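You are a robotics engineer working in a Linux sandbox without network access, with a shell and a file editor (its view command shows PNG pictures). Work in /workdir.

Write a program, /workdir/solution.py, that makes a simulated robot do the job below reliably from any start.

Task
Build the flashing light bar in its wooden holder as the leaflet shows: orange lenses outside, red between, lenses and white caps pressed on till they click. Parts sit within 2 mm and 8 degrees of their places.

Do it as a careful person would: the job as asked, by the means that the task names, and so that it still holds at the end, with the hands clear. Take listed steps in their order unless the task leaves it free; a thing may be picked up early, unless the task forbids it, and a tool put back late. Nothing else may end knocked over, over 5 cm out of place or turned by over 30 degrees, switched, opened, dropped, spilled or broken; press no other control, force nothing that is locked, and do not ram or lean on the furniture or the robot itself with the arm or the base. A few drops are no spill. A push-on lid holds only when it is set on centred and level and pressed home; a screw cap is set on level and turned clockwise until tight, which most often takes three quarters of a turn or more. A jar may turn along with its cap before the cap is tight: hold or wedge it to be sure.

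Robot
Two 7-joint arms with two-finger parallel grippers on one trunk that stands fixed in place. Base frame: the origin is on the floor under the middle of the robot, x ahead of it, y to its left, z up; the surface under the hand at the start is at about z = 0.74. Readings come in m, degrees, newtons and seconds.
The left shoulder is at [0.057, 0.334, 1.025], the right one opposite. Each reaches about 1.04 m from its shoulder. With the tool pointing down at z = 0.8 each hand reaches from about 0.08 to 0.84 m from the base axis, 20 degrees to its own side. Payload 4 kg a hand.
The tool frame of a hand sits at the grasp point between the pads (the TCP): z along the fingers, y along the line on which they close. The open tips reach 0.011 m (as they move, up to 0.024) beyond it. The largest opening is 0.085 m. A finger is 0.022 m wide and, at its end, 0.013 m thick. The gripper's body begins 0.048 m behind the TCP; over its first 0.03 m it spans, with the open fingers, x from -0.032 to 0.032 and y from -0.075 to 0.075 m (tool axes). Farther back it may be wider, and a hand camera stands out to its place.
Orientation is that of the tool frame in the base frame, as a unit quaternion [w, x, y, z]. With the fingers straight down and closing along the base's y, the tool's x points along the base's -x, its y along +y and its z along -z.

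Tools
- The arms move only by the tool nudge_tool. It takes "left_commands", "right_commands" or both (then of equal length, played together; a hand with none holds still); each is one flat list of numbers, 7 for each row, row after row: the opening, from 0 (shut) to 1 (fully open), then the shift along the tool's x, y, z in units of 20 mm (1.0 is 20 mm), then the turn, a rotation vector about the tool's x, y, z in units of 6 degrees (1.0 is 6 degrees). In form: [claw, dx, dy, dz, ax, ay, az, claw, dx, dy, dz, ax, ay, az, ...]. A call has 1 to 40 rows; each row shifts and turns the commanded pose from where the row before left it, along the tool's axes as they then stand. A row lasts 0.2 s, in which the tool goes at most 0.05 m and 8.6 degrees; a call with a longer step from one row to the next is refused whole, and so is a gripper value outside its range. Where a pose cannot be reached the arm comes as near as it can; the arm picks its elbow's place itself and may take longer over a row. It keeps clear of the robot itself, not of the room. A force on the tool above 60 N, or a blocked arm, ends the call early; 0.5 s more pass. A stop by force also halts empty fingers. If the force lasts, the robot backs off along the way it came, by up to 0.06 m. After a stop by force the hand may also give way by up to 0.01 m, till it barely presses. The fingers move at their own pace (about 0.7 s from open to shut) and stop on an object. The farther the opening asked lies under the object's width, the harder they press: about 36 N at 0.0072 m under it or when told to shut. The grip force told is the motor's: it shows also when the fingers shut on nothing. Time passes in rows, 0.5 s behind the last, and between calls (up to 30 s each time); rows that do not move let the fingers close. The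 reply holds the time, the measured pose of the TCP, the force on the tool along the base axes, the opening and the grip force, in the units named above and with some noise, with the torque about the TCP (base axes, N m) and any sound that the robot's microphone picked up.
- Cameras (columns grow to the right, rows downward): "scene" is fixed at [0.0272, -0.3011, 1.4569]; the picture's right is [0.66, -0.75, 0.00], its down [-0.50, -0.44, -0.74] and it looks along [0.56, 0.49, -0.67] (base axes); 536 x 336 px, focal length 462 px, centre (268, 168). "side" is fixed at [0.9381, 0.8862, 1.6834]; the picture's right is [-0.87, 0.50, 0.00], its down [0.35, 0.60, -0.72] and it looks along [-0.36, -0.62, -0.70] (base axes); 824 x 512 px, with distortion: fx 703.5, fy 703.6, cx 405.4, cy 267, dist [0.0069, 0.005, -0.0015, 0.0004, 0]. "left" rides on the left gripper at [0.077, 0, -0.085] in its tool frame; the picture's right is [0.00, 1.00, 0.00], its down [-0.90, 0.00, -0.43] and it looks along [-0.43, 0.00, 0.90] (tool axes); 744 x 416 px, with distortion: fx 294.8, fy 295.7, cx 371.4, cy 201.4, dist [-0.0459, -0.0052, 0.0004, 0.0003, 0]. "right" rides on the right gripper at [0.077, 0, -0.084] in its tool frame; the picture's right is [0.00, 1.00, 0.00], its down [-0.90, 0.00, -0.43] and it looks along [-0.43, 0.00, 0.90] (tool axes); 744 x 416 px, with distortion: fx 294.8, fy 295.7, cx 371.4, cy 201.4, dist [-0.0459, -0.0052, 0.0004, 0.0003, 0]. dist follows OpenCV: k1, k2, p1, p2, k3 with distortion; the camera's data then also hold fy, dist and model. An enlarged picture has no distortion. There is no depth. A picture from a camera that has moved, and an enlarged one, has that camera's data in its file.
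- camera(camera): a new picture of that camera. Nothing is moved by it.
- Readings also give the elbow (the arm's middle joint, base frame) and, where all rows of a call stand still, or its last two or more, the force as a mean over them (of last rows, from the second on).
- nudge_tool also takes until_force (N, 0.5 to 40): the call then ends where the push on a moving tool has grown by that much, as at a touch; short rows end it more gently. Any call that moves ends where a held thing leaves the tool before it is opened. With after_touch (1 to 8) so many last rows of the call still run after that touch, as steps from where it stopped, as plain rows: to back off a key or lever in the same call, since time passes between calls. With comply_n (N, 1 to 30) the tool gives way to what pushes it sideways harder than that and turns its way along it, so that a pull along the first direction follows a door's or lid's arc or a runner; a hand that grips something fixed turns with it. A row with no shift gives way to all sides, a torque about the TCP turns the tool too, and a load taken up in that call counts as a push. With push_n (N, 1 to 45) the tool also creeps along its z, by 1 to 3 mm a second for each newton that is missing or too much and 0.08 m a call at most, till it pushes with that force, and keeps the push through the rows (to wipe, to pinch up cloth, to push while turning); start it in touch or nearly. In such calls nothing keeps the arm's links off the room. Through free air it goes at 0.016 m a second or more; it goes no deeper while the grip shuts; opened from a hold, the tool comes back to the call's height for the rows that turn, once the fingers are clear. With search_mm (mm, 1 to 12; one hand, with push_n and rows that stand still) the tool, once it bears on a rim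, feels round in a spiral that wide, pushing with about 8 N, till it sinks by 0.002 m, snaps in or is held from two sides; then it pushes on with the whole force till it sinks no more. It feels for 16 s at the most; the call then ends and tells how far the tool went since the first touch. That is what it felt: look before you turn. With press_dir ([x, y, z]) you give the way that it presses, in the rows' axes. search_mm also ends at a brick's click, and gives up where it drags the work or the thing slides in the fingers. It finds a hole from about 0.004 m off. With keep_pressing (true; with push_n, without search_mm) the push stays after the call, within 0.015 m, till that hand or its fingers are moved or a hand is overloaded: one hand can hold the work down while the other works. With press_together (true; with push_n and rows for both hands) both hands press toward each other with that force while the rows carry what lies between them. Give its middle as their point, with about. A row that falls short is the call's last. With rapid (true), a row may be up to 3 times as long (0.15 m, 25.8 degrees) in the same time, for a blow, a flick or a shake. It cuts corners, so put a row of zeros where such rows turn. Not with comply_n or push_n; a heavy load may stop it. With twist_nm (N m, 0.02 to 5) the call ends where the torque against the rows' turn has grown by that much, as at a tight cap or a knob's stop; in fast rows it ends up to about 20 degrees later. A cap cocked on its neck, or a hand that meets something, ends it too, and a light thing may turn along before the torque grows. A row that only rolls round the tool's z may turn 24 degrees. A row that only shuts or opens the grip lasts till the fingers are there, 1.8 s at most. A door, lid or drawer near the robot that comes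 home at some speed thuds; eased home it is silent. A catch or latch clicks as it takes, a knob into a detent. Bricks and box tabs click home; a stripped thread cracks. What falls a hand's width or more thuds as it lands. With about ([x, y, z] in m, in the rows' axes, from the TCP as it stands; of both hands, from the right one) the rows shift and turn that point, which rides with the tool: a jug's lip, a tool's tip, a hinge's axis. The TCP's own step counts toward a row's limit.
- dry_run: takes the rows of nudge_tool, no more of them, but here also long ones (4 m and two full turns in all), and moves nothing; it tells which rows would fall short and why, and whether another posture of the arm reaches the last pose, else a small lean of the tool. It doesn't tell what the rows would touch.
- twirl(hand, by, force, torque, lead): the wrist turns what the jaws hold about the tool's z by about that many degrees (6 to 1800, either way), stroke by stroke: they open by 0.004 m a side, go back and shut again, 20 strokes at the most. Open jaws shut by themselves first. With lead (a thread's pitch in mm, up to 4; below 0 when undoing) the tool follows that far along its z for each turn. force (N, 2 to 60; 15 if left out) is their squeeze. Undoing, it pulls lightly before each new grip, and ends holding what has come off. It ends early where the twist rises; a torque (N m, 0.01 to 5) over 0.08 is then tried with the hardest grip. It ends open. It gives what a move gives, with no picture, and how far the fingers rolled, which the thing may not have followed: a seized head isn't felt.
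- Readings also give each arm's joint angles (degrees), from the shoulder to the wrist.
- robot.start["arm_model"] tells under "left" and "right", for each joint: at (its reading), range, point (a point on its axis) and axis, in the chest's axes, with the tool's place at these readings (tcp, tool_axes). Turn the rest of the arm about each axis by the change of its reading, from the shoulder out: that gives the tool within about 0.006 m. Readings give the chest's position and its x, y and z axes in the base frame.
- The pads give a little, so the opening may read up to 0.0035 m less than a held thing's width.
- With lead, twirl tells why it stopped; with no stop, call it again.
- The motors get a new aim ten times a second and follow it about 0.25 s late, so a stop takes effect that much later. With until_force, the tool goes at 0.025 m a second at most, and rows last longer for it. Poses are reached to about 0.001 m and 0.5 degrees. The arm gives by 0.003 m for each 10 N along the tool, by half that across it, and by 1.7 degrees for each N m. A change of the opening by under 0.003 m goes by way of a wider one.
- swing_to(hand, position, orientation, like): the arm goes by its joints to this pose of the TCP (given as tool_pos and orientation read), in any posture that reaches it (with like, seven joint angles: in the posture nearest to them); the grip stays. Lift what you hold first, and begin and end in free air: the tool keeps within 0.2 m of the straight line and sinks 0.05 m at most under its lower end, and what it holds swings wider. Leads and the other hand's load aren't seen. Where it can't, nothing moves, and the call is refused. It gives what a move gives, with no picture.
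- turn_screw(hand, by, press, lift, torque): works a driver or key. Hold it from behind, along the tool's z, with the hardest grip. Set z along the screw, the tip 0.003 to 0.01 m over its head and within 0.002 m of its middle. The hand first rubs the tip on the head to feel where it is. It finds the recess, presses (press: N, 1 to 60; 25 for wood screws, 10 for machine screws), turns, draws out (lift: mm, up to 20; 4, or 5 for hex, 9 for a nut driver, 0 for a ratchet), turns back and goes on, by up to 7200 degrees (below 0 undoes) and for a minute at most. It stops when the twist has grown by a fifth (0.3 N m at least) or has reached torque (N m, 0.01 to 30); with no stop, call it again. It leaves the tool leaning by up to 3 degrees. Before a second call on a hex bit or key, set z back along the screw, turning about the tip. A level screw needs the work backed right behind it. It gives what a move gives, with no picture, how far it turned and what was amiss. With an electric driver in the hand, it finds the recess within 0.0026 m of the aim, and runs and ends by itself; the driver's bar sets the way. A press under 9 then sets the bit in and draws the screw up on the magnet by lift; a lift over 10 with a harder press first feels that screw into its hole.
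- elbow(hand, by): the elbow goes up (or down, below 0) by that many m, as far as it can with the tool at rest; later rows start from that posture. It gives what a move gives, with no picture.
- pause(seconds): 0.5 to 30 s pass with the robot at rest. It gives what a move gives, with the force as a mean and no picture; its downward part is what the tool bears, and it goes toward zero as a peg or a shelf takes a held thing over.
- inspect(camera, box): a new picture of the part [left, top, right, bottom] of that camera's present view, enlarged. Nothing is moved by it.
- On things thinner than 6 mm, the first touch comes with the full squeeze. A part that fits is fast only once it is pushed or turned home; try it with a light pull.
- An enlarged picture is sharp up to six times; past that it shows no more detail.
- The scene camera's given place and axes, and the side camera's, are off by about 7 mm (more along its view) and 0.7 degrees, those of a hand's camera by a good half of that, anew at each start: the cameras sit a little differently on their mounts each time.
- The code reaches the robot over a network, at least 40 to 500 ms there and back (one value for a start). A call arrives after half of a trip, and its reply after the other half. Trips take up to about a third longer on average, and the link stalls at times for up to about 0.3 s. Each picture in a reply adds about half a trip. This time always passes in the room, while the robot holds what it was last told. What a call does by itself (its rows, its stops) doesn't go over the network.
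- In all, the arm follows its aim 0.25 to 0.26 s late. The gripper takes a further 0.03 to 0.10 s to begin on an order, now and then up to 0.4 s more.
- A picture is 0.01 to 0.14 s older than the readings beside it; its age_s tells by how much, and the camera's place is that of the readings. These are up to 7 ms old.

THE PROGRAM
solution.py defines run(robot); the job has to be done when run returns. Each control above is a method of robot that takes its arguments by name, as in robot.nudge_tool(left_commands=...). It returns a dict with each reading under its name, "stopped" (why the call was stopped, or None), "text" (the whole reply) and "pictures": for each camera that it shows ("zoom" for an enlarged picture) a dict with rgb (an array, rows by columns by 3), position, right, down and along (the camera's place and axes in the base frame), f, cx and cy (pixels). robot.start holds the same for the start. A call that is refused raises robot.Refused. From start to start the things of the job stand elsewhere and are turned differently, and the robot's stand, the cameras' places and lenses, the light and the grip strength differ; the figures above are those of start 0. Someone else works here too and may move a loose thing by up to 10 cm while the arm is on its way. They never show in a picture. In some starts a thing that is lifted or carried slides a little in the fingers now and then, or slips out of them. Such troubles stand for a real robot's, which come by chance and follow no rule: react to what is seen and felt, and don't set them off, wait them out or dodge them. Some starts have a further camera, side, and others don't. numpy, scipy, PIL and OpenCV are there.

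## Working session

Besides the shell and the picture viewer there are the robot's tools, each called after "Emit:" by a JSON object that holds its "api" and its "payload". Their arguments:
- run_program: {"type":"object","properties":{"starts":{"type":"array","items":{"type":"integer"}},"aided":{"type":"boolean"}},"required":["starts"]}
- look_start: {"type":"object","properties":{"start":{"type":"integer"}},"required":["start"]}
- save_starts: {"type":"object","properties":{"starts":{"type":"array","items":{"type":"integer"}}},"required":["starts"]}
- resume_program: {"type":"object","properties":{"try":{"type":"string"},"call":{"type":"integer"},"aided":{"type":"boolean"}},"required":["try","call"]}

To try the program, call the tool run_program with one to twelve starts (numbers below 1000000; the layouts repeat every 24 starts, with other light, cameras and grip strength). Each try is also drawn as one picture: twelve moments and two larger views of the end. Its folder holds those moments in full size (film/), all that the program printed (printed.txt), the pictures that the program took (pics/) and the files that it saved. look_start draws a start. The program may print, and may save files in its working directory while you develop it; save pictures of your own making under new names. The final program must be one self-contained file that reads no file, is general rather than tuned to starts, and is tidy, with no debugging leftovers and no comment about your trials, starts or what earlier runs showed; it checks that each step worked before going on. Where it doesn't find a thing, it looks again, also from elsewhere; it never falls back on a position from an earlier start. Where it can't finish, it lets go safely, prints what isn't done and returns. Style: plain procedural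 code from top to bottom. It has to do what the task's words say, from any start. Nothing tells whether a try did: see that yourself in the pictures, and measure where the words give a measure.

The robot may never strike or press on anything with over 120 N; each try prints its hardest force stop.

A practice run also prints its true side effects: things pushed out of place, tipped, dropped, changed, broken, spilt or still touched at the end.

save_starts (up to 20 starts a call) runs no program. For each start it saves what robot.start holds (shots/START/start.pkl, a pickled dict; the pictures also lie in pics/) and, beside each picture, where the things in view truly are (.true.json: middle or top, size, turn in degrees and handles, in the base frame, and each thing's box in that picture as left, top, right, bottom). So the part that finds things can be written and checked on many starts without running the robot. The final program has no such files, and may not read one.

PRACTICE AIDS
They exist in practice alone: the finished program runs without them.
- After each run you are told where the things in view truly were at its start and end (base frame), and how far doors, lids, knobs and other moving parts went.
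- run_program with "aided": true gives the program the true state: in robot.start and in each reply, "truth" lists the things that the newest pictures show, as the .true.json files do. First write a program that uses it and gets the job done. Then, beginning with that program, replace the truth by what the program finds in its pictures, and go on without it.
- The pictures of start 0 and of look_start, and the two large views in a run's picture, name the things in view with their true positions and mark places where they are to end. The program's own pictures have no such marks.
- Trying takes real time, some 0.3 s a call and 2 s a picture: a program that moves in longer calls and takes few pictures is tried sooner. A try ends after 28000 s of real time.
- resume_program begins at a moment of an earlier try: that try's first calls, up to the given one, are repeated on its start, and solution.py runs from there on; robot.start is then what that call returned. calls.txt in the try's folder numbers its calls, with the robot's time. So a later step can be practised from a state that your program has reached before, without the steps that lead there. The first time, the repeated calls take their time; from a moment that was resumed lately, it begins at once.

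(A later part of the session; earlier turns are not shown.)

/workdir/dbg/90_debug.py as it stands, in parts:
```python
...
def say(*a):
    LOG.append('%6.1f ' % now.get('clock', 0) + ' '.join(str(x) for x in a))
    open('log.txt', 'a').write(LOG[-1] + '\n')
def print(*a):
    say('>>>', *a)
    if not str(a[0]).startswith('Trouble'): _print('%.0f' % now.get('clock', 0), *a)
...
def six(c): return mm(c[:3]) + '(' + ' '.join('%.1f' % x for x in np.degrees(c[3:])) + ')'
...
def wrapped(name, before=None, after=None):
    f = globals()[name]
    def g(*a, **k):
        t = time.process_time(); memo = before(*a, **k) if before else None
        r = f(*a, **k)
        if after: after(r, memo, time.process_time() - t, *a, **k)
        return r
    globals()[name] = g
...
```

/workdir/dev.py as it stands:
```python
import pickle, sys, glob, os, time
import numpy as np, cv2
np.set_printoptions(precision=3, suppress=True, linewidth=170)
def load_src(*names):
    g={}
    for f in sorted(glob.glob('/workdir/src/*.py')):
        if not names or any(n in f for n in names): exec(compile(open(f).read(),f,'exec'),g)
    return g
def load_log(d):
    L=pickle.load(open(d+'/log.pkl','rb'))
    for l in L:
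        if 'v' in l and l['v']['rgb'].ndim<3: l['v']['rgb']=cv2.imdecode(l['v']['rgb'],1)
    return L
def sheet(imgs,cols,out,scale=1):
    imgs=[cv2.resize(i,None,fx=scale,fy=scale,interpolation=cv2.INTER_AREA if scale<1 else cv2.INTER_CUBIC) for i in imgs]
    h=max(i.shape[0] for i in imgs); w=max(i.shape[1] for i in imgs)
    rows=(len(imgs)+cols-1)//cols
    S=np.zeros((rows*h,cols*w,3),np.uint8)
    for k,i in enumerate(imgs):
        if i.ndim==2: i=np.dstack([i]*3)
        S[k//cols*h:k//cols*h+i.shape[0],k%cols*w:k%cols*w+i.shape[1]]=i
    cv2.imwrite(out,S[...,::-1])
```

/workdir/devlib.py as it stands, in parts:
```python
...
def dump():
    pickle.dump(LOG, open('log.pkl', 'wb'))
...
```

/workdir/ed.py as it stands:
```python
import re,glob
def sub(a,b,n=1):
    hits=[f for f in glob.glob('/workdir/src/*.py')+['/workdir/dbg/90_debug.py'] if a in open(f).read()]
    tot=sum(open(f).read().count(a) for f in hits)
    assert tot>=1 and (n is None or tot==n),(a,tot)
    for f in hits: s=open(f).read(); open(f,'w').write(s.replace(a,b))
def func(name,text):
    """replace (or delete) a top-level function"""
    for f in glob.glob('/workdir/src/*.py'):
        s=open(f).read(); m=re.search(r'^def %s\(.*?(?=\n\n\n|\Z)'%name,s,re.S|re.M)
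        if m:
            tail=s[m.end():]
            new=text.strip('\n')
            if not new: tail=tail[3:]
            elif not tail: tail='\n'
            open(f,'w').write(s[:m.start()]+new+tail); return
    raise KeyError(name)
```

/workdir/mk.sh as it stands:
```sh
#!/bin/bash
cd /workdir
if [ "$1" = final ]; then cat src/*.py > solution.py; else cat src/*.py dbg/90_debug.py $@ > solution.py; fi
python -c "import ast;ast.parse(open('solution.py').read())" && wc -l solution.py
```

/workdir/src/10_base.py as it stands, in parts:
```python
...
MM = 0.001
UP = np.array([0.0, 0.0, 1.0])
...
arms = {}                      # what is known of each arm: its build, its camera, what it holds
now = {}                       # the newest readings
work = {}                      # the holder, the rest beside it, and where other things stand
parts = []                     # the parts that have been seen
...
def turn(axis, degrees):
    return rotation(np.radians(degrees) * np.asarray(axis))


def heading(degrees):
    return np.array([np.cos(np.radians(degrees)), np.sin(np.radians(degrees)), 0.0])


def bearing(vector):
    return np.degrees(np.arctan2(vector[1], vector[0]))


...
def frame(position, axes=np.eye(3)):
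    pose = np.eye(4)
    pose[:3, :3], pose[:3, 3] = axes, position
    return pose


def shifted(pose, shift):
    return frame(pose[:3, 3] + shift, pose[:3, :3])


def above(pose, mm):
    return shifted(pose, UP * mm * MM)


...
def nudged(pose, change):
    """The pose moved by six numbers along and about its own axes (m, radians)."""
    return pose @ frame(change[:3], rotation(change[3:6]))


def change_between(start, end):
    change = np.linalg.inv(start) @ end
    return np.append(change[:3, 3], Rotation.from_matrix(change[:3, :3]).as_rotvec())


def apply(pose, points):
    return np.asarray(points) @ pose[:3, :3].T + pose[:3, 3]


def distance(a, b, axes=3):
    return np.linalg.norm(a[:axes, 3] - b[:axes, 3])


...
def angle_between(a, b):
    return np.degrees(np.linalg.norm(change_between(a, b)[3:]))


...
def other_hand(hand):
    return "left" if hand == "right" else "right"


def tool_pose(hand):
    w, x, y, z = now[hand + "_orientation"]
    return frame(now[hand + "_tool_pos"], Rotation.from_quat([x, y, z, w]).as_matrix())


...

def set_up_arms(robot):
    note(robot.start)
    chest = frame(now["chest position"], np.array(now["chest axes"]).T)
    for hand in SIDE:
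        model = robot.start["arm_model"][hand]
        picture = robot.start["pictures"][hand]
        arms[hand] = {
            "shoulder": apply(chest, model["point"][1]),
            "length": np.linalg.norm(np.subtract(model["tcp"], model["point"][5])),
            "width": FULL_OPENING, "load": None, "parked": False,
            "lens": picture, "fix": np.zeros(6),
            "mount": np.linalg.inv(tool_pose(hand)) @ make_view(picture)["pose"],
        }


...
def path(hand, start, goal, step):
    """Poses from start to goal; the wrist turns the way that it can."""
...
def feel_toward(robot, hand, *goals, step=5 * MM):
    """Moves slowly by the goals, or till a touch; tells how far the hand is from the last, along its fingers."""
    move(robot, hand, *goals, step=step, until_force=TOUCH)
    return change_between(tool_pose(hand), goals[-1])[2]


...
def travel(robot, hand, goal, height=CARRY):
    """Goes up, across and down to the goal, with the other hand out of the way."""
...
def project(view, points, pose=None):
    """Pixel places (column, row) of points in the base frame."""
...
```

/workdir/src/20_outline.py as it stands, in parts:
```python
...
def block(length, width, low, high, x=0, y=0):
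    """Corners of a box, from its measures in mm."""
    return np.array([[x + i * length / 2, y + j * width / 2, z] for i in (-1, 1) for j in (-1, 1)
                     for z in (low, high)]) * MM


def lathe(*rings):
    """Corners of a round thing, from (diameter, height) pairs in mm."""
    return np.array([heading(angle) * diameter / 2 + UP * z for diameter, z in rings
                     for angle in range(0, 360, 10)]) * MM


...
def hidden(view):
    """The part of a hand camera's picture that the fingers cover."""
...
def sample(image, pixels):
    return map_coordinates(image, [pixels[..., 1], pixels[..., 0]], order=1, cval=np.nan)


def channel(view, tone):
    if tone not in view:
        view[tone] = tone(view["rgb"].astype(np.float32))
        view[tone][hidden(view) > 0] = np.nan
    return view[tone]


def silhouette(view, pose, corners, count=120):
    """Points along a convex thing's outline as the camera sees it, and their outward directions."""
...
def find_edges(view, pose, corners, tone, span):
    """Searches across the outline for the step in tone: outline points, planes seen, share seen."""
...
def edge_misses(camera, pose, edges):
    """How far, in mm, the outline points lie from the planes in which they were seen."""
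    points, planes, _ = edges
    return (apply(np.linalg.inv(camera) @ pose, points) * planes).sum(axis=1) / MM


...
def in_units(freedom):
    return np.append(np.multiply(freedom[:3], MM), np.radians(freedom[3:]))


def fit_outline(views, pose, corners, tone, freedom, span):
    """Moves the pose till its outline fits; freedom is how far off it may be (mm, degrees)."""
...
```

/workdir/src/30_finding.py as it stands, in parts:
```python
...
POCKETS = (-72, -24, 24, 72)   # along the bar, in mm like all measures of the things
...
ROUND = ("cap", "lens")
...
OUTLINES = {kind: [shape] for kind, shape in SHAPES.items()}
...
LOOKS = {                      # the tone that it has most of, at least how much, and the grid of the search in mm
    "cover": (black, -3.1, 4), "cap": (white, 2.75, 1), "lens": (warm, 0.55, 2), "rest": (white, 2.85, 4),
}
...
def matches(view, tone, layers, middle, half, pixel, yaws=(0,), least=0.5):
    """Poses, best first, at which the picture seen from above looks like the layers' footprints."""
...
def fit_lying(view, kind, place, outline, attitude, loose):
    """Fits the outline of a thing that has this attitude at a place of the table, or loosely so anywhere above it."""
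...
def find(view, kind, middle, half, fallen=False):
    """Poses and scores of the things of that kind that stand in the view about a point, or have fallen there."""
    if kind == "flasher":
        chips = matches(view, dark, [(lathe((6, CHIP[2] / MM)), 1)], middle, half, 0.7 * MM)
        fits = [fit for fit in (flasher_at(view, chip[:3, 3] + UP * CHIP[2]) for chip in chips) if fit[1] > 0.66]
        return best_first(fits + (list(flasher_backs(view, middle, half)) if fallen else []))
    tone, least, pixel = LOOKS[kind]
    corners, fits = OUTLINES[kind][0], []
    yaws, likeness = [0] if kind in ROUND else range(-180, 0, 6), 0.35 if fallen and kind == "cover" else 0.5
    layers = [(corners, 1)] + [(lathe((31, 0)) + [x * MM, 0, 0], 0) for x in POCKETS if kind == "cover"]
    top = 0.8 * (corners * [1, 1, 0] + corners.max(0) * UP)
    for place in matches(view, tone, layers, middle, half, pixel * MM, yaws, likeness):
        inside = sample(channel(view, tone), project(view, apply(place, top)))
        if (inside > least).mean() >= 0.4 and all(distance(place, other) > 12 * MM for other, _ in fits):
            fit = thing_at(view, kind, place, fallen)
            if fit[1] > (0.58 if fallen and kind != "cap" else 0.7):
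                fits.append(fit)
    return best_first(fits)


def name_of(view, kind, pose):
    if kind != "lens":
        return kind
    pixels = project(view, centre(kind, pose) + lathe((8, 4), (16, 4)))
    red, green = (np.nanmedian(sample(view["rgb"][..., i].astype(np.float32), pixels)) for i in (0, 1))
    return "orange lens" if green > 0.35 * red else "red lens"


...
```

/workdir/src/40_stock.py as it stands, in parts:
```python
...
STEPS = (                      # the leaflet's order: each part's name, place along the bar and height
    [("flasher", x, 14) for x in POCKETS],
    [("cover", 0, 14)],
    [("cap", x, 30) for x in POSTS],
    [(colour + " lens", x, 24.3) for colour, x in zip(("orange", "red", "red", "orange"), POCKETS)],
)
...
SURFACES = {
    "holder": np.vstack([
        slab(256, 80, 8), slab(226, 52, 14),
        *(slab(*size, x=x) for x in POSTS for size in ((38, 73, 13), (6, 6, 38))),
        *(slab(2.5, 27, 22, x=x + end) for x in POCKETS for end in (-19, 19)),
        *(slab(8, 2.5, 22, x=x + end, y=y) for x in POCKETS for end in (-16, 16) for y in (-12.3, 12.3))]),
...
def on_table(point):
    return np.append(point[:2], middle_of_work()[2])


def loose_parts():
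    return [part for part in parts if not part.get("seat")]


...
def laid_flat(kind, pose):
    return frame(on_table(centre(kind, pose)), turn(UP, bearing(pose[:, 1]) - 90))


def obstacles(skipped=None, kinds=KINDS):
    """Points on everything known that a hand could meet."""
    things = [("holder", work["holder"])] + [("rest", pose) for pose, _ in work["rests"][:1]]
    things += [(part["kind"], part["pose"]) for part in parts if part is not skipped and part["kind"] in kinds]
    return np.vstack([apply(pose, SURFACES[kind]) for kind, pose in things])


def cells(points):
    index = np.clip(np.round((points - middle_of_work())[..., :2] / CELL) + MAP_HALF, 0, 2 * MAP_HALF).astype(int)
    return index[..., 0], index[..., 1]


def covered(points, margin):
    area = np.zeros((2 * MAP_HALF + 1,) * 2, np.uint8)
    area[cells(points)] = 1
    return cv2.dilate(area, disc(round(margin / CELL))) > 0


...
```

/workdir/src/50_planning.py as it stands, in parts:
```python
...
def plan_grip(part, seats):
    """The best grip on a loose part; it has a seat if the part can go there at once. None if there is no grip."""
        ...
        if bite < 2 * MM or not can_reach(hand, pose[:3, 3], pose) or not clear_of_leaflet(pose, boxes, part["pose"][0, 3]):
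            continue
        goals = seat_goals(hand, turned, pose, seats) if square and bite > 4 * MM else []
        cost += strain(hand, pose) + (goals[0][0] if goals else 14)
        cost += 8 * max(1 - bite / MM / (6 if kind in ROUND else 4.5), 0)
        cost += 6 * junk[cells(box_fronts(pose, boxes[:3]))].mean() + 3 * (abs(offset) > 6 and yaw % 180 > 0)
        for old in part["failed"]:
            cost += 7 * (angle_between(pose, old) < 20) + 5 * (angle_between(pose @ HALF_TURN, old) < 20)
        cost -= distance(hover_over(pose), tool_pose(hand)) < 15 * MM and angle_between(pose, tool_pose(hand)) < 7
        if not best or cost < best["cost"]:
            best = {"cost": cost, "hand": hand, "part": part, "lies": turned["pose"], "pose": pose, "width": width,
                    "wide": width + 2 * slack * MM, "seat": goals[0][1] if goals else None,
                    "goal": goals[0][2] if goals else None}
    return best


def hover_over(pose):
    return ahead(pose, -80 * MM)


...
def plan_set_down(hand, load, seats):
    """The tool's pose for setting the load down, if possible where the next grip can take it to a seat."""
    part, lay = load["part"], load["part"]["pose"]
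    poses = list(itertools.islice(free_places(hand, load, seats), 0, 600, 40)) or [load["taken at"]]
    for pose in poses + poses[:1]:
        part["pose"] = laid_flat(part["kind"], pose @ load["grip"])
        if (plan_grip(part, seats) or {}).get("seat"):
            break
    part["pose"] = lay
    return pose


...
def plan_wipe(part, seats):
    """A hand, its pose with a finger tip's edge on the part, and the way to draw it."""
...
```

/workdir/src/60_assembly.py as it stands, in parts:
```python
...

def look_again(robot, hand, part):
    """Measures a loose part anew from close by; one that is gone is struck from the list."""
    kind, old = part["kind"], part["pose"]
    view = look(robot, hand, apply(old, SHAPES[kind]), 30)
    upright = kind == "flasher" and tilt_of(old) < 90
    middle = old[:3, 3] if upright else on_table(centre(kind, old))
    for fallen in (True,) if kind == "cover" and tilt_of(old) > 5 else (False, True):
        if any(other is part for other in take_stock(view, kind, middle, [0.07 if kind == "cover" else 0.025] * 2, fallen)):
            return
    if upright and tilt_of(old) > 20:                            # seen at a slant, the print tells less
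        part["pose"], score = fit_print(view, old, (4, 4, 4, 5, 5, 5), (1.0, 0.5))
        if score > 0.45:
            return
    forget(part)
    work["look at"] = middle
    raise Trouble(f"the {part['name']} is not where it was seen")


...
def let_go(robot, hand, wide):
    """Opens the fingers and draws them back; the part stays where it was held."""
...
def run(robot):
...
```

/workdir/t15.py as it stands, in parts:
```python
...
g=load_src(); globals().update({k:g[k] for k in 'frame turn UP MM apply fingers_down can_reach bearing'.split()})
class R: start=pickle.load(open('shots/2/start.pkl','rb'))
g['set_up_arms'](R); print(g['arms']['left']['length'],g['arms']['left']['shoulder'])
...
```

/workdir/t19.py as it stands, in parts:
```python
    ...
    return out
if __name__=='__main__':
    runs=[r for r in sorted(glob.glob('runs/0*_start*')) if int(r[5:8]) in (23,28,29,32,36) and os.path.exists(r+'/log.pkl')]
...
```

View /workdir/tmp/a.png

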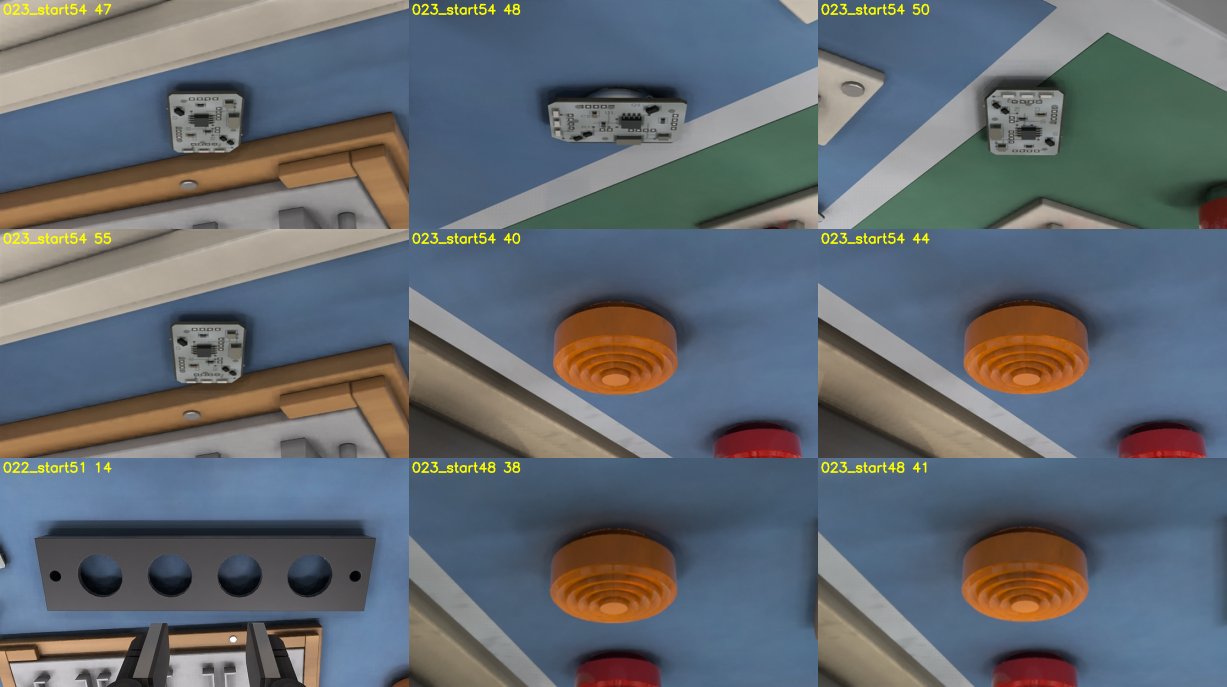

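```bash
cd /workdir && cat > t20.py <<'E'
from dev import *
g=load_src(); globals().update(g)
R=[x for x in pickle.load(open('tmp/t18.pkl','rb')) if x[2]=='cover']
out=[]
for run,k,*_ in R:
    L=pickle.load(open(run+'/log.pkl','rb')); l=L[k]; v=l['v']; v['rgb']=cv2.imdecode(v['rgb'],1)
    t=[t for t in l['truth'] if 'cover' in t['name']][0]
    P=frame(np.array(t['centre'])-UP*.008,turn(UP,t['yaw']))
    px=project(v,apply(P,block(180,41,14,14)))[::2]
    sh=sample(v['rgb'].max(-1).astype(np.float32),px); b=sample(channel(v,black),px)
    mat=np.median(v['rgb'].max(-1))
    out.append((np.nanmedian(sh),run[5:],k,sh,b,mat))
for o in sorted(out,key=lambda o:-o[0])[:8]: print(*o)
work.update(pickle.load(open('runs/022_start51/work.pkl','rb')))
l=load_log('runs/022_start51')[14]; v=l['v']; t=[t for t in l['truth'] if 'cover' in t['name']][0]; print(t, work['holder'][:3,3])
layers = [(OUTLINES['cover'][0], 1)] + [(lathe((31, 0)) + [x * MM, 0, 0], 0) for x in POCKETS]
pl=matches(v,black,layers,on_table(np.array(t['centre'])),[.07]*2,4*MM,range(-180,0,6),.3); print([p[:3,3] for p in pl])
for p in pl[:1]:
    for o in OUTLINES['cover']: print(fit_lying(v,'cover',p,o,np.eye(3),False))
E
python t20.py
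```

```text
97.159454 021_start24 26 [ 85.161 107.618  86.701 111.724] [-2.95  -2.95  -2.953 -2.959] 165.0
89.91783 027_start72 27 [ 79.836 101.155  77.113 100.   ] [-2.962 -2.957 -2.957 -2.964] 146.0
89.73227 028_start83 34 [108.97   82.745  96.719  77.002] [-2.947 -2.952 -2.953 -2.957] 149.0
87.62976 032_start131 30 [103.409  78.435  96.824  76.586] [-2.978 -2.974 -2.978 -2.982] 135.0
86.20491 032_start125 34 [101.001  78.548  93.862  73.164] [-2.953 -2.96  -2.963 -2.959] 141.0
84.04439 027_start81 39 [102.132  77.934  90.155  73.066] [-2.967 -2.963 -2.97  -2.971] 149.0
83.52974 025_start35 27 [100.     77.313  89.746  71.   ] [-2.958 -2.96  -2.961 -2.965] 139.0
82.25101 032_start120 24 [72.502 92.    71.292 94.805] [-2.955 -2.952 -2.948 -2.953] 139.0
{'name': 'black front cover', 'centre': [0.712, 0.013, 0.748], 'size': [0.226, 0.052, 0.016], 'yaw': -93.0, 'tilt': 0, 'foot_top_z': [0.74, 0.756]} [0.625 0.055 0.74 ]
[array([0.716, 0.013, 0.74 ]), array([0.716, 0.065, 0.74 ]), array([ 0.708, -0.039,  0.74 ]), array([ 0.644, -0.027,  0.74 ])]
(array([[ 0.002,  1.   ,  0.001,  0.718],
       [-1.   ,  0.002, -0.001,  0.012],
       [-0.001, -0.001,  1.   ,  0.74 ],
       [ 0.   ,  0.   ,  0.   ,  1.   ]]), np.float64(0.2))
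(array([[ 0.002,  1.   ,  0.   ,  0.716],
       [-1.   ,  0.002,  0.   ,  0.013],
       [ 0.   , -0.   ,  1.   ,  0.739],
       [ 0.   ,  0.   ,  0.   ,  1.   ]]), np.float64(0.19166666666666668))
```

```bash
cd /workdir && cat > t21.py <<'E'
from dev import *
g=load_src(); globals().update(g)
work.update(pickle.load(open('runs/022_start51/work.pkl','rb')))
l=load_log('runs/022_start51')[14]; v=l['v']; t=[t for t in l['truth'] if 'cover' in t['name']][0]
P=frame(np.array(t['centre'])-UP*.008,turn(UP,t['yaw']))
layers = [(OUTLINES['cover'][0], 1)] + [(lathe((31, 0)) + [x * MM, 0, 0], 0) for x in POCKETS]
pl=matches(v,black,layers,on_table(np.array(t['centre'])),[.07]*2,4*MM,range(-180,0,6),.3)
pose,q=fit_lying(v,'cover',pl[0],OUTLINES['cover'][0],np.eye(3),False)
im=v['rgb'].copy()
for p in project(v,apply(P,silhouette(v,P,OUTLINES['cover'][0])[0])): cv2.circle(im,tuple(np.int32(p)),1,(255,0,0),-1)
E_=find_edges(v,pose,OUTLINES['cover'][0],black,2*MM); m=edge_misses(v['pose'],pose,E_)
for p,e in zip(project(v,apply(pose,E_[0])),m): cv2.circle(im,tuple(np.int32(p)),2,(0,255,0) if abs(e)<.6 else (255,255,0),-1)
w=np.uint8(np.clip((np.nan_to_num(channel(v,black),nan=-4)+3.7)*300,0,255))
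sheet([im,w],2,'tmp/a.png',.85)
for sp in (10,):
  for fr in ((10,10,.3,.2,.2,4),(10,10,.3,.2,.2,8)):
    p,q=fit_outline([v],pl[0],OUTLINES['cover'][0],black,fr,sp); print(p[:3,3],bearing(p[:,0]),q)
p,q=fit_outline([v],P,OUTLINES['cover'][0],black,fr,sp); print(p[:3,3],bearing(p[:,0]),q)
print([(p[:3,3],bearing(p[:,0]),q) for p,q in find(v,'cover',on_table(np.array(t['centre'])),[.07]*2,True)])
E
python t21.py; grep -A2 "look #14" runs/022_start51/log.txt
```

```text
[0.718 0.013 0.74 ] -89.89012955790352 0.2
[0.718 0.013 0.74 ] -89.8900046219436 0.2
[0.712 0.013 0.74 ] -93.39767660948422 0.675
[(array([ 0.711, -0.044,  0.746]), np.float64(-93.34469804590532), np.float64(0.7153191489361702))]
 119.0 look #14 look_again
 119.0   find cover [] t 1.3
 119.0 >>> Trouble: the cover is not where it was seen
```

View /workdir/tmp/a.png

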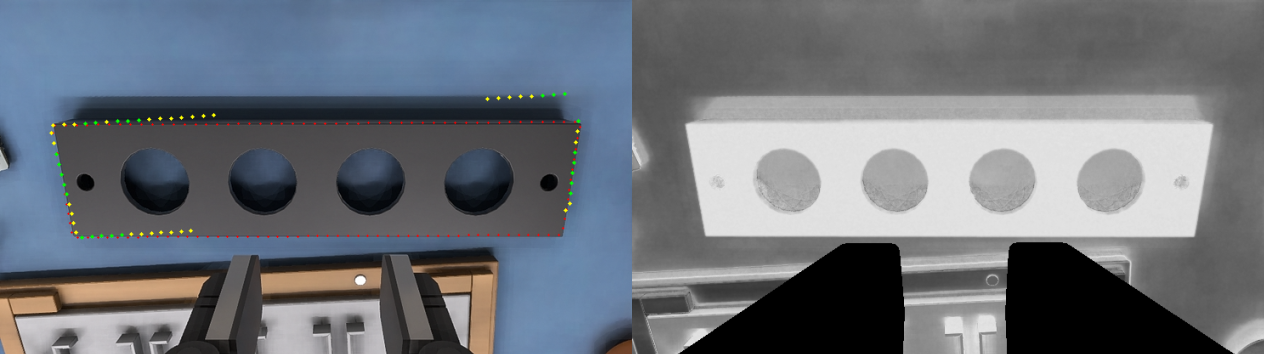

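```bash
cd /workdir && python - <<'E'
from ed import *
sub('"lens": (warm, 0.55, 2)','"lens": (warm, 0.45, 2)')
sub('[0] if kind in ROUND else range(-180, 0, 6), 0.35','[0] if kind in ROUND else range(-180, 0, 3), 0.35')
sub('''        look_again(robot, hand, part)
        plan, old = plan_grip(part, seats), plan
''','''        work["unseen"].append(plan["pose"])
        look_again(robot, hand, part)
        work["unseen"].pop()
        plan, old = plan_grip(part, seats), plan
''')
sub('''        cost -= distance(hover_over(pose)''','''        cost += 5 * sum(distance(pose, old) < 0.02 and angle_between(pose, old) < 30 for old in work["unseen"])
        cost -= distance(hover_over(pose)''')
sub('''    set_up_arms(robot)
    built = False''','''    work["unseen"] = []                                          # grips from over which a part was not seen
    set_up_arms(robot)
    built = False''')
E
cp tmp/t18.pkl tmp/t18_old.pkl; time python t18.py lens,cover 20; python - <<'E'
import pickle,numpy as np
for f in ('t18_old','t18'):
    R=[x for x in pickle.load(open('/workdir/tmp/%s.pkl'%f,'rb')) if x[2]=='cover' and x[4]]
    e=np.array([x[5] for x in R]); print(len(R),e.mean(0),e.std(0),np.sort(np.linalg.norm(e,axis=1))[-5:], [(x[0],x[1],round(x[4],2)) for x in sorted(R,key=lambda x:x[4])[:3]])
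E
```

```text
lens 207 missed 0 quantiles [0.708 0.718 0.769 0.817 0.842]
   []
cover 72 missed 0 quantiles [0.794 0.813 0.833 0.916 0.958]
   []
71 [0.11325408 0.14126447] [0.39276688 0.4119886 ] [1.00482851 1.02233076 1.03897346 1.11437461 1.15561989] [('runs/032_start122', 24, np.float64(0.79)), ('runs/021_start33', 33, np.float64(0.82)), ('runs/026_start50', 24, np.float64(0.82))]
72 [0.10731126 0.13527104] [0.3931957  0.41230208] [1.00469354 1.02233076 1.03897346 1.11437461 1.15561989] [('runs/032_start122', 24, np.float64(0.79)), ('runs/021_start33', 33, np.float64(0.82)), ('runs/026_start50', 24, np.float64(0.82))]
real	1m29.407s
user	2m45.485s
sys	0m3.522s
```

```bash
cd /workdir && cat > t22.py <<'E'
from dev import *
g=load_src(); globals().update(g)
out=[]
for run in sorted(glob.glob('runs/0*_start*')):
    if int(run[5:8])<20 or not os.path.exists(run+'/log.pkl'): continue
    for k,l in enumerate(pickle.load(open(run+'/log.pkl','rb'))):
        if not l.get('truth') or l['tag'] not in('look_again','survey','view_holder'): continue
        v=l['v']; dec=False
        for t in l['truth']:
            if 'lens' not in t['name'] or t['tilt']>10: continue
            c=np.array(t['centre']); p=project(v,c)
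            if not (40<p[0]<704 and 40<p[1]<376): continue
            if not dec: v['rgb']=cv2.imdecode(v['rgb'],1); dec=True
            if hidden(v)[int(p[1]),int(p[0])]: continue
            r=[]
            for pts in (lathe((8,4),(16,4)),lathe((8,4),(16,4),(24,4))):
                px=project(v,c+pts); R,G,B=(sample(v['rgb'][...,i].astype(np.float32),px) for i in range(3))
                r+=[np.nanmedian(G)/np.nanmedian(R),np.nanmedian((G-B)/np.maximum(R-B,1))]
            out.append((t['name'][:3],run[5:],k,l['tag'],*r))
for n in ('red','ora'):
    X=np.array([o[4:] for o in out if o[0]==n]); print(n,len(X)); print(np.quantile(X,[0,.003,.01,.5,.99,.997,1],axis=0).T)
print(sorted([o for o in out if o[0]=='red'],key=lambda o:-o[4])[:4]); print(sorted([o for o in out if o[0]=='ora'],key=lambda o:o[4])[:4])
E
time python t22.py
```

```text
red 553
[[0.059 0.065 0.069 0.164 0.242 0.275 0.276]
 [0.003 0.006 0.007 0.019 0.033 0.035 0.036]
 [0.081 0.093 0.112 0.189 0.243 0.264 0.27 ]
 [0.003 0.006 0.007 0.019 0.034 0.035 0.036]]
ora 433
[[  0.472   0.483   0.485   0.526   1.282   1.291   1.301]
 [-35.788 -34.775 -32.681   0.487   0.544   0.555   0.59 ]
 [  0.48    0.487   0.494   0.532   1.282   1.29    1.299]
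 [-35.874 -34.791 -32.749   0.481   0.539   0.545   0.586]]
[('red', '032_start129', 95, 'look_again', np.float32(0.27594176), np.float32(0.017582119), np.float32(0.263312), np.float32(0.017549379)), ('red', '032_start129', 82, 'look_again', np.float32(0.27454624), np.float32(0.019511506), np.float32(0.26484343), np.float32(0.019775415)), ('red', '027_start73', 57, 'survey', np.float32(0.27452177), np.float32(0.012988057), np.float32(0.2625053), np.float32(0.013914838)), ('red', '025_start50', 14, 'survey', np.float32(0.25839746), np.float32(0.0034081773), np.float32(0.26982945), np.float32(0.002623173))]
[('ora', '032_start131', 6, 'survey', np.float32(0.471996), np.float32(0.4431222), np.float32(0.48009562), np.float32(0.43690544)), ('ora', '021_start28', 6, 'survey', np.float32(0.48231375), np.float32(0.45589593), np.float32(0.4874386), np.float32(0.4529463)), ('ora', '025_start28', 6, 'survey', np.float32(0.4831443), np.float32(0.45078912), np.float32(0.49432206), np.float32(0.44295973)), ('ora', '021_start28', 6, 'survey', np.float32(0.4843233), np.float32(0.45516223), np.float32(0.48936474), np.float32(0.4479147))]
real	0m18.865s
user	0m17.453s
sys	0m1.151s
```

```bash
cd /workdir && python - <<'E'
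from ed import *
sub('''    red, green = (np.nanmedian(sample(view["rgb"][..., i].astype(np.float32), pixels)) for i in (0, 1))
    return "orange lens" if green > 0.35 * red else "red lens"''','''    red, green, blue = (sample(view["rgb"][..., i].astype(np.float32), pixels) for i in range(3))
    return "orange lens" if np.nanmedian(green - blue) > 0.24 * np.nanmedian(red - blue) else "red lens"''')
E
python - <<'E'
from dev import *
import json
ims=[]
for r in ('036_start41','036_start39','032_start120','032_start121','032_start126','032_start130'):
    W=pickle.load(open('runs/%s/work.pkl'%r,'rb')); H=W['holder']
    print(r,H[:3,3],[(p[:3,3]-H[:3,3],np.degrees(np.arctan2(p[1,0],p[0,0])).round()) for p,q in W['rests'][:1]])
    im=np.uint8(W['bare']*200)[120:380,60:460][::-1,::-1].copy(); ims.append(im)
sheet(ims,3,'tmp/a.png')
# relative places
rel={k:[] for k in ('flasher','cover','post cap','lens')}
for s in range(18):
    T={}
    for f in glob.glob(f'shots/{s}/pics/*.true.json'):
        d=json.load(open(f)); d=d if isinstance(d,list) else d.get('things',d)
        for t in d: T[(t['name'],tuple(np.round(t.get('centre') or t.get('middle') or t.get('top'),3)))]=t
    lamp=[c for n,c in T if 'red signal' in n]
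    if not lamp: print(s,'no lamp'); continue
    h=np.array(lamp[0])+[.135,-.355,0]
    for (n,c),t in T.items():
        for k in rel:
            if k in n: rel[k].append([*(np.array(c)-h)[:2],t['yaw']])
    print(s,h[:2],end='; ')
for k,v in rel.items(): v=np.array(v); print('\n',k,len(v),v.min(0),v.max(0))
pickle.dump(rel,open('tmp/rel.pkl','wb'))
E
```

```text
036_start41 [0.675 0.055 0.74 ] [(array([-0.11 ,  0.115, -0.001]), np.float64(-90.0))]
036_start39 [ 0.625 -0.095  0.741] [(array([-0.109,  0.115, -0.   ]), np.float64(-90.0))]
032_start120 [0.575 0.055 0.74 ] [(array([-0.11 ,  0.115, -0.001]), np.float64(-90.0))]
032_start121 [ 0.675 -0.045  0.741] [(array([-0.11 ,  0.115, -0.001]), np.float64(-90.0))]
032_start126 [ 0.625 -0.095  0.74 ] [(array([-0.11 ,  0.115, -0.001]), np.float64(-90.0))]
032_start130 [0.575 0.055 0.741] [(array([-0.109,  0.115, -0.001]), np.float64(-90.0))]
0 [0.575 0.055]; 1 [ 0.675 -0.045]; 2 [0.625 0.105]; 3 [0.625 0.055]; 4 [0.625 0.105]; 5 [0.575 0.105]; 6 [ 0.625 -0.095]; 7 [0.675 0.105]; 8 [ 0.625 -0.045]; 9 [0.675 0.005]; 10 [0.575 0.055]; 11 [0.575 0.105]; 12 [0.675 0.005]; 13 [0.575 0.005]; 14 [0.675 0.005]; 15 [ 0.625 -0.095]; 16 [0.625 0.005]; 17 [0.675 0.055]; 
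 flasher 72 [  -0.17    -0.192 -180.   ] [  0.176   0.3   172.   ]

 cover 18 [   0.074   -0.13  -110.   ] [  0.151   0.049 100.   ]

 post cap 36 [  -0.059    0.083 -146.   ] [  0.177   0.238 172.   ]

 lens 72 [  -0.152   -0.226 -172.   ] [  0.071  -0.017 155.   ]
```

View /workdir/tmp/a.png

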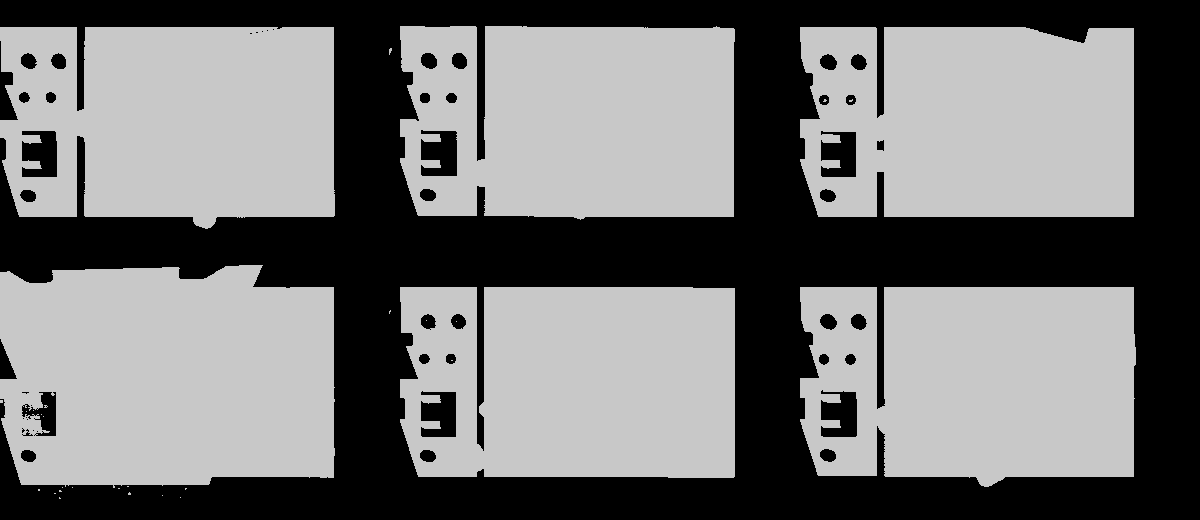

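```bash
cd /workdir && cat > t23.py <<'E'
# planner-only Monte Carlo over shuffled layouts
from dev import *
from multiprocessing import Pool
g=load_src(); globals().update(g)
class R: start=pickle.load(open('shots/2/start.pkl','rb'))
set_up_arms(R)
W=pickle.load(open('runs/032_start130/work.pkl','rb'))
BOX={'flasher':(-.175,.18,-.2,.305),'cover':(.07,.165,-.14,.07),'cap':(-.08,.18,.07,.25),'lens':(-.155,.1,-.23,0)}
def layout(k):
    rng=np.random.default_rng(k)
    h=np.array([rng.choice([.625,.675,.675,.675,.575]),rng.choice([-.095,-.045,.005,.055,.105]),.74])
    work.clear(); work.update(holder=frame(h,turn(UP,-90)),bare=W['bare'],rests=[(frame(h+[-.11,.115,0],turn(UP,-90)),1)],unseen=[]); parts.clear()
    for name in ['cover','orange lens','orange lens','red lens','red lens','cap','cap']+['flasher']*4:
        kind=name.split()[-1]
        while True:
            b=BOX[kind]; p=np.array([rng.uniform(*b[:2]),rng.uniform(*b[2:]),0])
            if rng.random()<.25: p+=heading(rng.uniform(0,360))*rng.uniform(.03,.1)
            pose=frame(h+p,turn(UP,90+rng.uniform(-28,28) if kind=='cover' else rng.uniform(0,360)))
            S=apply(pose,SURFACES[kind])[::3]-h
            if S[:,0].max()>.2 or S[:,0].min()<-.19 or S[:,1].min()<-.27 or S[:,1].max()>.32: continue
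            if covered(obstacles(),6*MM)[cells(S+h)].any(): continue
            break
        parts.append(dict(kind=kind,name=name,pose=pose,failed=[],laid=[],score=1))
    return h
def put(hand,pose):
    q=Rotation.from_matrix(pose[:3,:3]).as_quat(); now[hand+'_tool_pos']=pose[:3,3]; now[hand+'_orientation']=[q[3],*q[:3]]
    arms[hand]['parked']=False; arms[other_hand(hand)]['parked']=True
def one(k):
    h=layout(k); log=[]
    steps=[[{"name":n,"place":frame([x*MM,0,z*MM]),"part":None} for n,x,z in s] for s in STEPS]
    for si,step in enumerate(steps):
        if si==0 and k%int(sys.argv[3]):
            for seat,p in zip(step,[p for p in parts if p['kind']=='flasher']): p.update(seat=seat,pose=work['holder']@seat['place'])
            continue
        for n in range(len(step)*2+6):
            seats=[s for s in step if not s['part']]
            if not seats: break
            wanted=[p for p in loose_parts() if any(s['name']==p['name'] for s in seats)]
            plans=[p for p in (plan_grip(p,seats) for p in wanted) if p]
            if not plans:
                p=wanted[0]
                try: hand,pose,way=plan_wipe(p,seats)
                except Trouble: return k,h,'UNREACH',log+[(p['name'],p['pose'][:2,3].round(3))]
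                log.append('W'+p['kind'][:2]); p['pose']=shifted(p['pose'],way*.9); continue
            plan=min(plans,key=lambda p:p['cost']); p=plan['part']; put(plan['hand'],above(plan['pose'],20))
            if plan['seat']: p.update(seat=plan['seat'],pose=plan['goal']); plan['seat']['part']=p; continue
            load=dict(part=p,grip=np.linalg.inv(plan['pose'])@plan['lies'],width=plan['width'],wide=plan['wide']); load['taken at']=plan['pose']
            pose=plan_set_down(plan['hand'],load,seats); p['laid'].append(pose)
            log.append('S'+p['kind'][:2]+('!' if pose is plan['pose'] else '')); p['pose']=laid_flat(p['kind'],pose@load['grip'])
        else: return k,h,'LOOP',log+[(p['name'],p['pose'][:2,3].round(3),round(bearing(p['pose'][:,0])))]
    return k,h,'ok',log
if __name__=='__main__':
    with Pool(2) as P: Rr=P.map(one,range(int(sys.argv[1]),int(sys.argv[2])),1)
    print(sum(r[2]=='ok' for r in Rr),'of',len(Rr))
    for r in Rr:
        if r[2]!='ok' or any('!' in x for x in r[3]) or r[3].count('Sco')>1: print(*r)
E
time python t23.py 0 150 10
```

```text
Still running in the background as job /tmp/bash_jobs.1000/99d8862a53cd (pid 5217).
```

```bash
cat /tmp/bash_jobs.1000/99d8862a53cd/std{out,err} | cut -c1-260
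```

```text
150 of 150

real	23m54.407s
user	46m12.809s
sys	0m6.945s
```

```bash
cd /workdir && cat dbg/x5.py dbg/x6.py; grep -c "WIPE" runs/03[0-2]*/log.txt runs/02[7-9]*/log.txt | grep -v ":0"
```

```text
rng = np.random.default_rng(int(time.time() * 1000) % 100000)
DROPS = []
_play5 = play
def play(robot, hand, poses, **options):
    arm = arms[hand]
    if not (arm['load'] and 5 < len(poses) <= 40 and not options and len(DROPS) < 5 and distance(tool_pose(hand), poses[-1], 2) > .05 and rng.random() < (.7 if arm['load']['part']['kind'] == 'cover' and 'cover' not in DROPS else .17)):
        return _play5(robot, hand, poses, **options)
    k = int(rng.integers(2, len(poses) - 1)); steps = [tool_pose(hand)] + poses[:k + 2]
    rows = [[(arm['width'] if i < k else arm['load']['width'] + .010) / FULL_OPENING, *change_between(a, b).round(6) / ROW_UNITS] for i, (a, b) in enumerate(zip(steps, steps[1:]))]
    note(robot.nudge_tool(**{hand + '_commands': np.ravel(rows).tolist()}))
    DROPS.append(arm['load']['part']['kind']); say('DROP', arm['load']['part']['name'], rel(tool_pose(hand)))
    _play5(robot, hand, [above(tool_pose(hand), 20)], ) if False else None
    w = arm['width']; arm['width'] = arm['load']['width'] + .010; _play5(robot, hand, [above(tool_pose(hand), 25)])
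    arm['width'] = w; _play5(robot, hand, [tool_pose(hand)])

rng = np.random.default_rng(int(time.time() * 1000) % 100000)
DONE = []
_fit6 = fit_in
def fit_in(robot, hand, seat, goal):
    load = arms[hand]['load']
    if load['part']['kind'] != 'flasher' or DONE.count(seat['place'][0, 3]) >= 1:
        _fit6(robot, hand, seat, goal)
        if 'plate' not in DONE and len(DONE) >= 1:
            DONE.append('plate')
            grip = min((frame(UP * 29.5 * MM, fingers_down(spin)) for spin in (0, 180)), key=lambda grip: strain(hand, work['holder'] @ grip))
            home = work['holder'] @ grip; arms[hand]['width'] = .066
            travel(robot, hand, above(home, 20)); feel_toward(robot, hand, home); set_fingers(robot, hand, 0)
            bad = nudged(work['holder'], in_units((rng.uniform(-4, 4), rng.choice([-1, 1]) * rng.uniform(3, 9), 6.5, 0, 0, rng.uniform(-4, 4)))) @ grip
            move(robot, hand, above(home, 8), above(bad, 2), bad, step=3 * MM); set_fingers(robot, hand, .066); move(robot, hand, above(bad, 50))
            say('DROP plate'); raise Trouble('plate')
        return
    DONE.append(seat['place'][0, 3])
    bad = above(nudged(goal, in_units((rng.uniform(-8, 8), rng.uniform(-12, 12), 0, 0, 0, rng.choice([-1, 1]) * rng.uniform(25, 65)))), 14) @ np.linalg.inv(load['grip'])
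    travel(robot, hand, bad)
    w = arms[hand]['width']; set_fingers(robot, hand, .035); move(robot, hand, above(bad, 30)); set_fingers(robot, hand, w)
    say('DROP askew'); check_load(hand)
STEPS = STEPS[:1]
TRIES = 36
runs/030_start97/log.txt:2
runs/030_start98/log.txt:1
runs/031_start97/log.txt:1
runs/031_start99/log.txt:1
runs/032_start129/log.txt:25
runs/027_start75/log.txt:1
runs/027_start77/log.txt:1
runs/027_start78/log.txt:4
runs/028_start74/log.txt:81
runs/028_start76/log.txt:1
runs/029_start97/log.txt:28
```

```bash
cd /workdir && cat > dbg/x8.py <<'E'

# flashers released on the rim of their pockets, to test the wipe
rng = np.random.default_rng(int(time.time() * 1000) % 100000)
DONE = []
_fit8 = fit_in
def fit_in(robot, hand, seat, goal):
    load = arms[hand]['load']
    if seat['place'][0, 3] in DONE: return _fit8(robot, hand, seat, goal)
    DONE.append(seat['place'][0, 3])
    off = heading(rng.uniform(0, 360)) * rng.uniform(2.5, 4)
    bad = above(nudged(goal, in_units((off[0], off[1], 0, 0, 0, rng.uniform(-5, 5)))), 9.5) @ np.linalg.inv(load['grip'])
    travel(robot, hand, above(bad, 8)); feel_toward(robot, hand, bad, step=2 * MM)
    let_go(robot, hand, .036); load['part'].update(seat=seat, pose=goal); seat['part'] = load['part']
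    say('DROP rim', off.round(1))
wrapped('wipe', None, lambda r, m, t, robot, part, seats: say('WIPE gave', six(min((change_between(work['holder'] @ s['place'], part['pose']) for s in seats), key=lambda c: np.linalg.norm(c[:3])))))
wrapped('wipe', lambda robot, part, seats: say('WIPE from', six(min((change_between(work['holder'] @ s['place'], part['pose']) for s in seats), key=lambda c: np.linalg.norm(c[:3])))))
STEPS = STEPS[:1]
TRIES = 36
E
./mk.sh dbg/x8.py
```

```text
1664 solution.py
```

Emit:
{"api": "run_program", "payload": {"starts": [24,29,34], "aided": true}}

```text
start 24: the program ran to its end; ended at 449 s after 164 calls; force stops 0; side effects: none; picture: runs/037_start24/film.png
truly, at the start (base frame, m): flasher unit middle [0.513, -0.011, 0.743], turned 75.0 degrees; flasher unit middle [0.511, 0.308, 0.743], turned 83.0 degrees; flasher unit middle [0.579, 0.31, 0.743], turned -54.0 degrees; flasher unit middle [0.689, 0.218, 0.743], turned -155.0 degrees; black front cover middle [0.674, 0.064, 0.748], turned 83.0 degrees; white post cap middle [0.519, 0.255, 0.747], turned -63.0 degrees; white post cap middle [0.552, 0.267, 0.747], turned -91.0 degrees; orange lens middle [0.461, -0.085, 0.75], turned -69.0 degrees; red lens middle [0.436, 0.006, 0.75], turned -78.0 degrees; red lens middle [0.638, -0.157, 0.75], turned -104.0 degrees; orange lens middle [0.541, -0.137, 0.75], turned -85.0 degrees; grey back plate middle [0.575, 0.055, 0.763], turned -90.0 degrees; yellow t-shirt middle [0.529, -0.375, 0.778]; teal round cell middle [0.5, 0.395, 0.751], turned -90.0 degrees; red signal lamp middle [0.44, 0.41, 0.752], turned -89.0 degrees; grey basket middle [0.62, -0.38, 0.77], turned -90.0 degrees
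truly, at the end (base frame, m): flasher unit middle [0.575, -0.018, 0.757], turned -90.0 degrees; flasher unit middle [0.576, 0.079, 0.757], turned -90.0 degrees; flasher unit middle [0.575, 0.126, 0.757], turned -90.0 degrees; flasher unit middle [0.576, 0.03, 0.757], turned -90.0 degrees; black front cover middle [0.674, 0.064, 0.748], turned 83.0 degrees; white post cap middle [0.519, 0.255, 0.747], turned -63.0 degrees; white post cap middle [0.552, 0.267, 0.747], turned -91.0 degrees; orange lens middle [0.461, -0.085, 0.75], turned -69.0 degrees; red lens middle [0.436, 0.006, 0.75], turned -78.0 degrees; red lens middle [0.638, -0.157, 0.75], turned -104.0 degrees; orange lens middle [0.541, -0.137, 0.75], turned -85.0 degrees; grey back plate middle [0.576, 0.055, 0.763], turned -90.0 degrees; yellow t-shirt middle [0.529, -0.375, 0.778]; spacer sleeve middle [0.63, 0.358, 0.756], turned -90.0 degrees; grey basket middle [0.62, -0.38, 0.77], turned -90.0 degrees; teal round cell middle [0.55, 0.395, 0.751], turned -90.0 degrees
445 The light bar is built.
449 verdict GOOD

start 29: the program ran to its end; ended at 743 s after 257 calls; force stops 0; side effects: none; picture: runs/037_start29/film.png
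truly, at the start (base frame, m): flasher unit middle [0.422, 0.167, 0.743], turned 149.0 degrees; flasher unit middle [0.476, 0.281, 0.752], turned 136.0 degrees; flasher unit middle [0.47, 0.097, 0.745], turned -167.0 degrees; flasher unit middle [0.689, 0.197, 0.743], turned 119.0 degrees; black front cover middle [0.669, 0.039, 0.748], turned -94.0 degrees; white post cap middle [0.562, 0.299, 0.747], turned 172.0 degrees; white post cap middle [0.707, 0.269, 0.747], turned -107.0 degrees; orange lens middle [0.484, -0.046, 0.75], turned -85.0 degrees; red lens middle [0.436, 0.046, 0.75], turned -91.0 degrees; red lens middle [0.589, -0.101, 0.75], turned 146.0 degrees; orange lens middle [0.427, -0.064, 0.75], turned -87.0 degrees; spacer sleeve middle [0.63, 0.408, 0.756], turned -90.0 degrees; teal round cell middle [0.55, 0.445, 0.751], turned -90.0 degrees; teal round cell middle [0.5, 0.445, 0.751], turned -90.0 degrees; spacer sleeve middle [0.63, 0.455, 0.756], turned -90.0 degrees; red signal lamp middle [0.44, 0.46, 0.752], turned -89.0 degrees
truly, at the end (base frame, m): flasher unit middle [0.574, 0.081, 0.757], turned -90.0 degrees; flasher unit middle [0.575, 0.032, 0.757], turned -90.0 degrees; flasher unit middle [0.574, 0.129, 0.757], turned -90.0 degrees; flasher unit middle [0.575, 0.177, 0.757], turned -90.0 degrees; black front cover middle [0.705, -0.041, 0.748], turned -96.0 degrees; white post cap middle [0.562, 0.299, 0.747], turned 172.0 degrees; white post cap middle [0.707, 0.269, 0.747], turned -107.0 degrees; orange lens middle [0.484, -0.046, 0.75], turned -85.0 degrees; red lens middle [0.436, 0.046, 0.75], turned -91.0 degrees; red lens middle [0.589, -0.101, 0.75], turned 146.0 degrees; orange lens middle [0.427, -0.064, 0.75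], turned -87.0 degrees; grey back plate middle [0.575, 0.105, 0.763], turned -90.0 degrees; yellow t-shirt middle [0.529, -0.325, 0.778]; leaflet middle [0.862, 0.152, 0.873], turned -96.0 degrees; spacer sleeve middle [0.63, 0.408, 0.756], turned -90.0 degrees; grey basket middle [0.62, -0.33, 0.77], turned -90.0 degrees
739 The light bar is built.
742 verdict GOOD

start 34: the program ran to its end; ended at 805 s after 251 calls; force stops 0; side effects: none; picture: runs/037_start34/film.png
truly, at the start (base frame, m): flasher unit middle [0.406, 0.093, 0.743], turned 118.0 degrees; flasher unit middle [0.514, 0.301, 0.743], turned 26.0 degrees; flasher unit middle [0.443, 0.349, 0.743], turned -14.0 degrees; flasher unit middle [0.645, 0.219, 0.743], turned -117.0 degrees; black front cover middle [0.649, -0.073, 0.748], turned 93.0 degrees; white post cap middle [0.597, 0.235, 0.747], turned 133.0 degrees; white post cap middle [0.525, 0.285, 0.747], turned -59.0 degrees; orange lens middle [0.489, -0.088, 0.75], turned -89.0 degrees; red lens middle [0.47, -0.029, 0.75], turned -93.0 degrees; red lens middle [0.568, -0.15, 0.75], turned -135.0 degrees; orange lens middle [0.453, -0.162, 0.75], turned -74.0 degrees; teal round cell middle [0.5, 0.395, 0.751], turned -90.0 degrees; teal round cell middle [0.55, 0.395, 0.751], turned -90.0 degrees; grey back plate middle [0.575, 0.055, 0.763], turned -90.0 degrees; spacer sleeve middle [0.63, 0.358, 0.756], turned -90.0 degrees; red signal lamp middle [0.44, 0.41, 0.752], turned -89.0 degrees
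truly, at the end (base frame, m): flasher unit middle [0.575, 0.08, 0.757], turned -90.0 degrees; flasher unit middle [0.576, -0.016, 0.757], turned -90.0 degrees; flasher unit middle [0.575, 0.128, 0.757], turned -90.0 degrees; flasher unit middle [0.575, 0.032, 0.757], turned -90.0 degrees; black front cover middle [0.649, -0.073, 0.748], turned 93.0 degrees; white post cap middle [0.597, 0.235, 0.747], turned 133.0 degrees; white post cap middle [0.525, 0.285, 0.747], turned -59.0 degrees; orange lens middle [0.489, -0.088, 0.75], turned -89.0 degrees; red lens middle [0.47, -0.029, 0.75], turned -93.0 degrees; red lens middle [0.568, -0.15, 0.75], turned -135.0 degrees; orange lens middle [0.453, -0.162, 0.75], turned -74.0 degrees; grey back plate middle [0.575, 0.056, 0.763], turned -90.0 degrees; yellow t-shirt middle [0.529, -0.375, 0.778]; grey basket middle [0.62, -0.38, 0.77], turned -90.0 degrees; spacer sleeve middle [0.63, 0.358, 0.756], turned -90.0 degrees; teal round cell middle [0.55, 0.395, 0.751], turned -90.0 degrees
800 The light bar is built.
805 verdict GOOD
```

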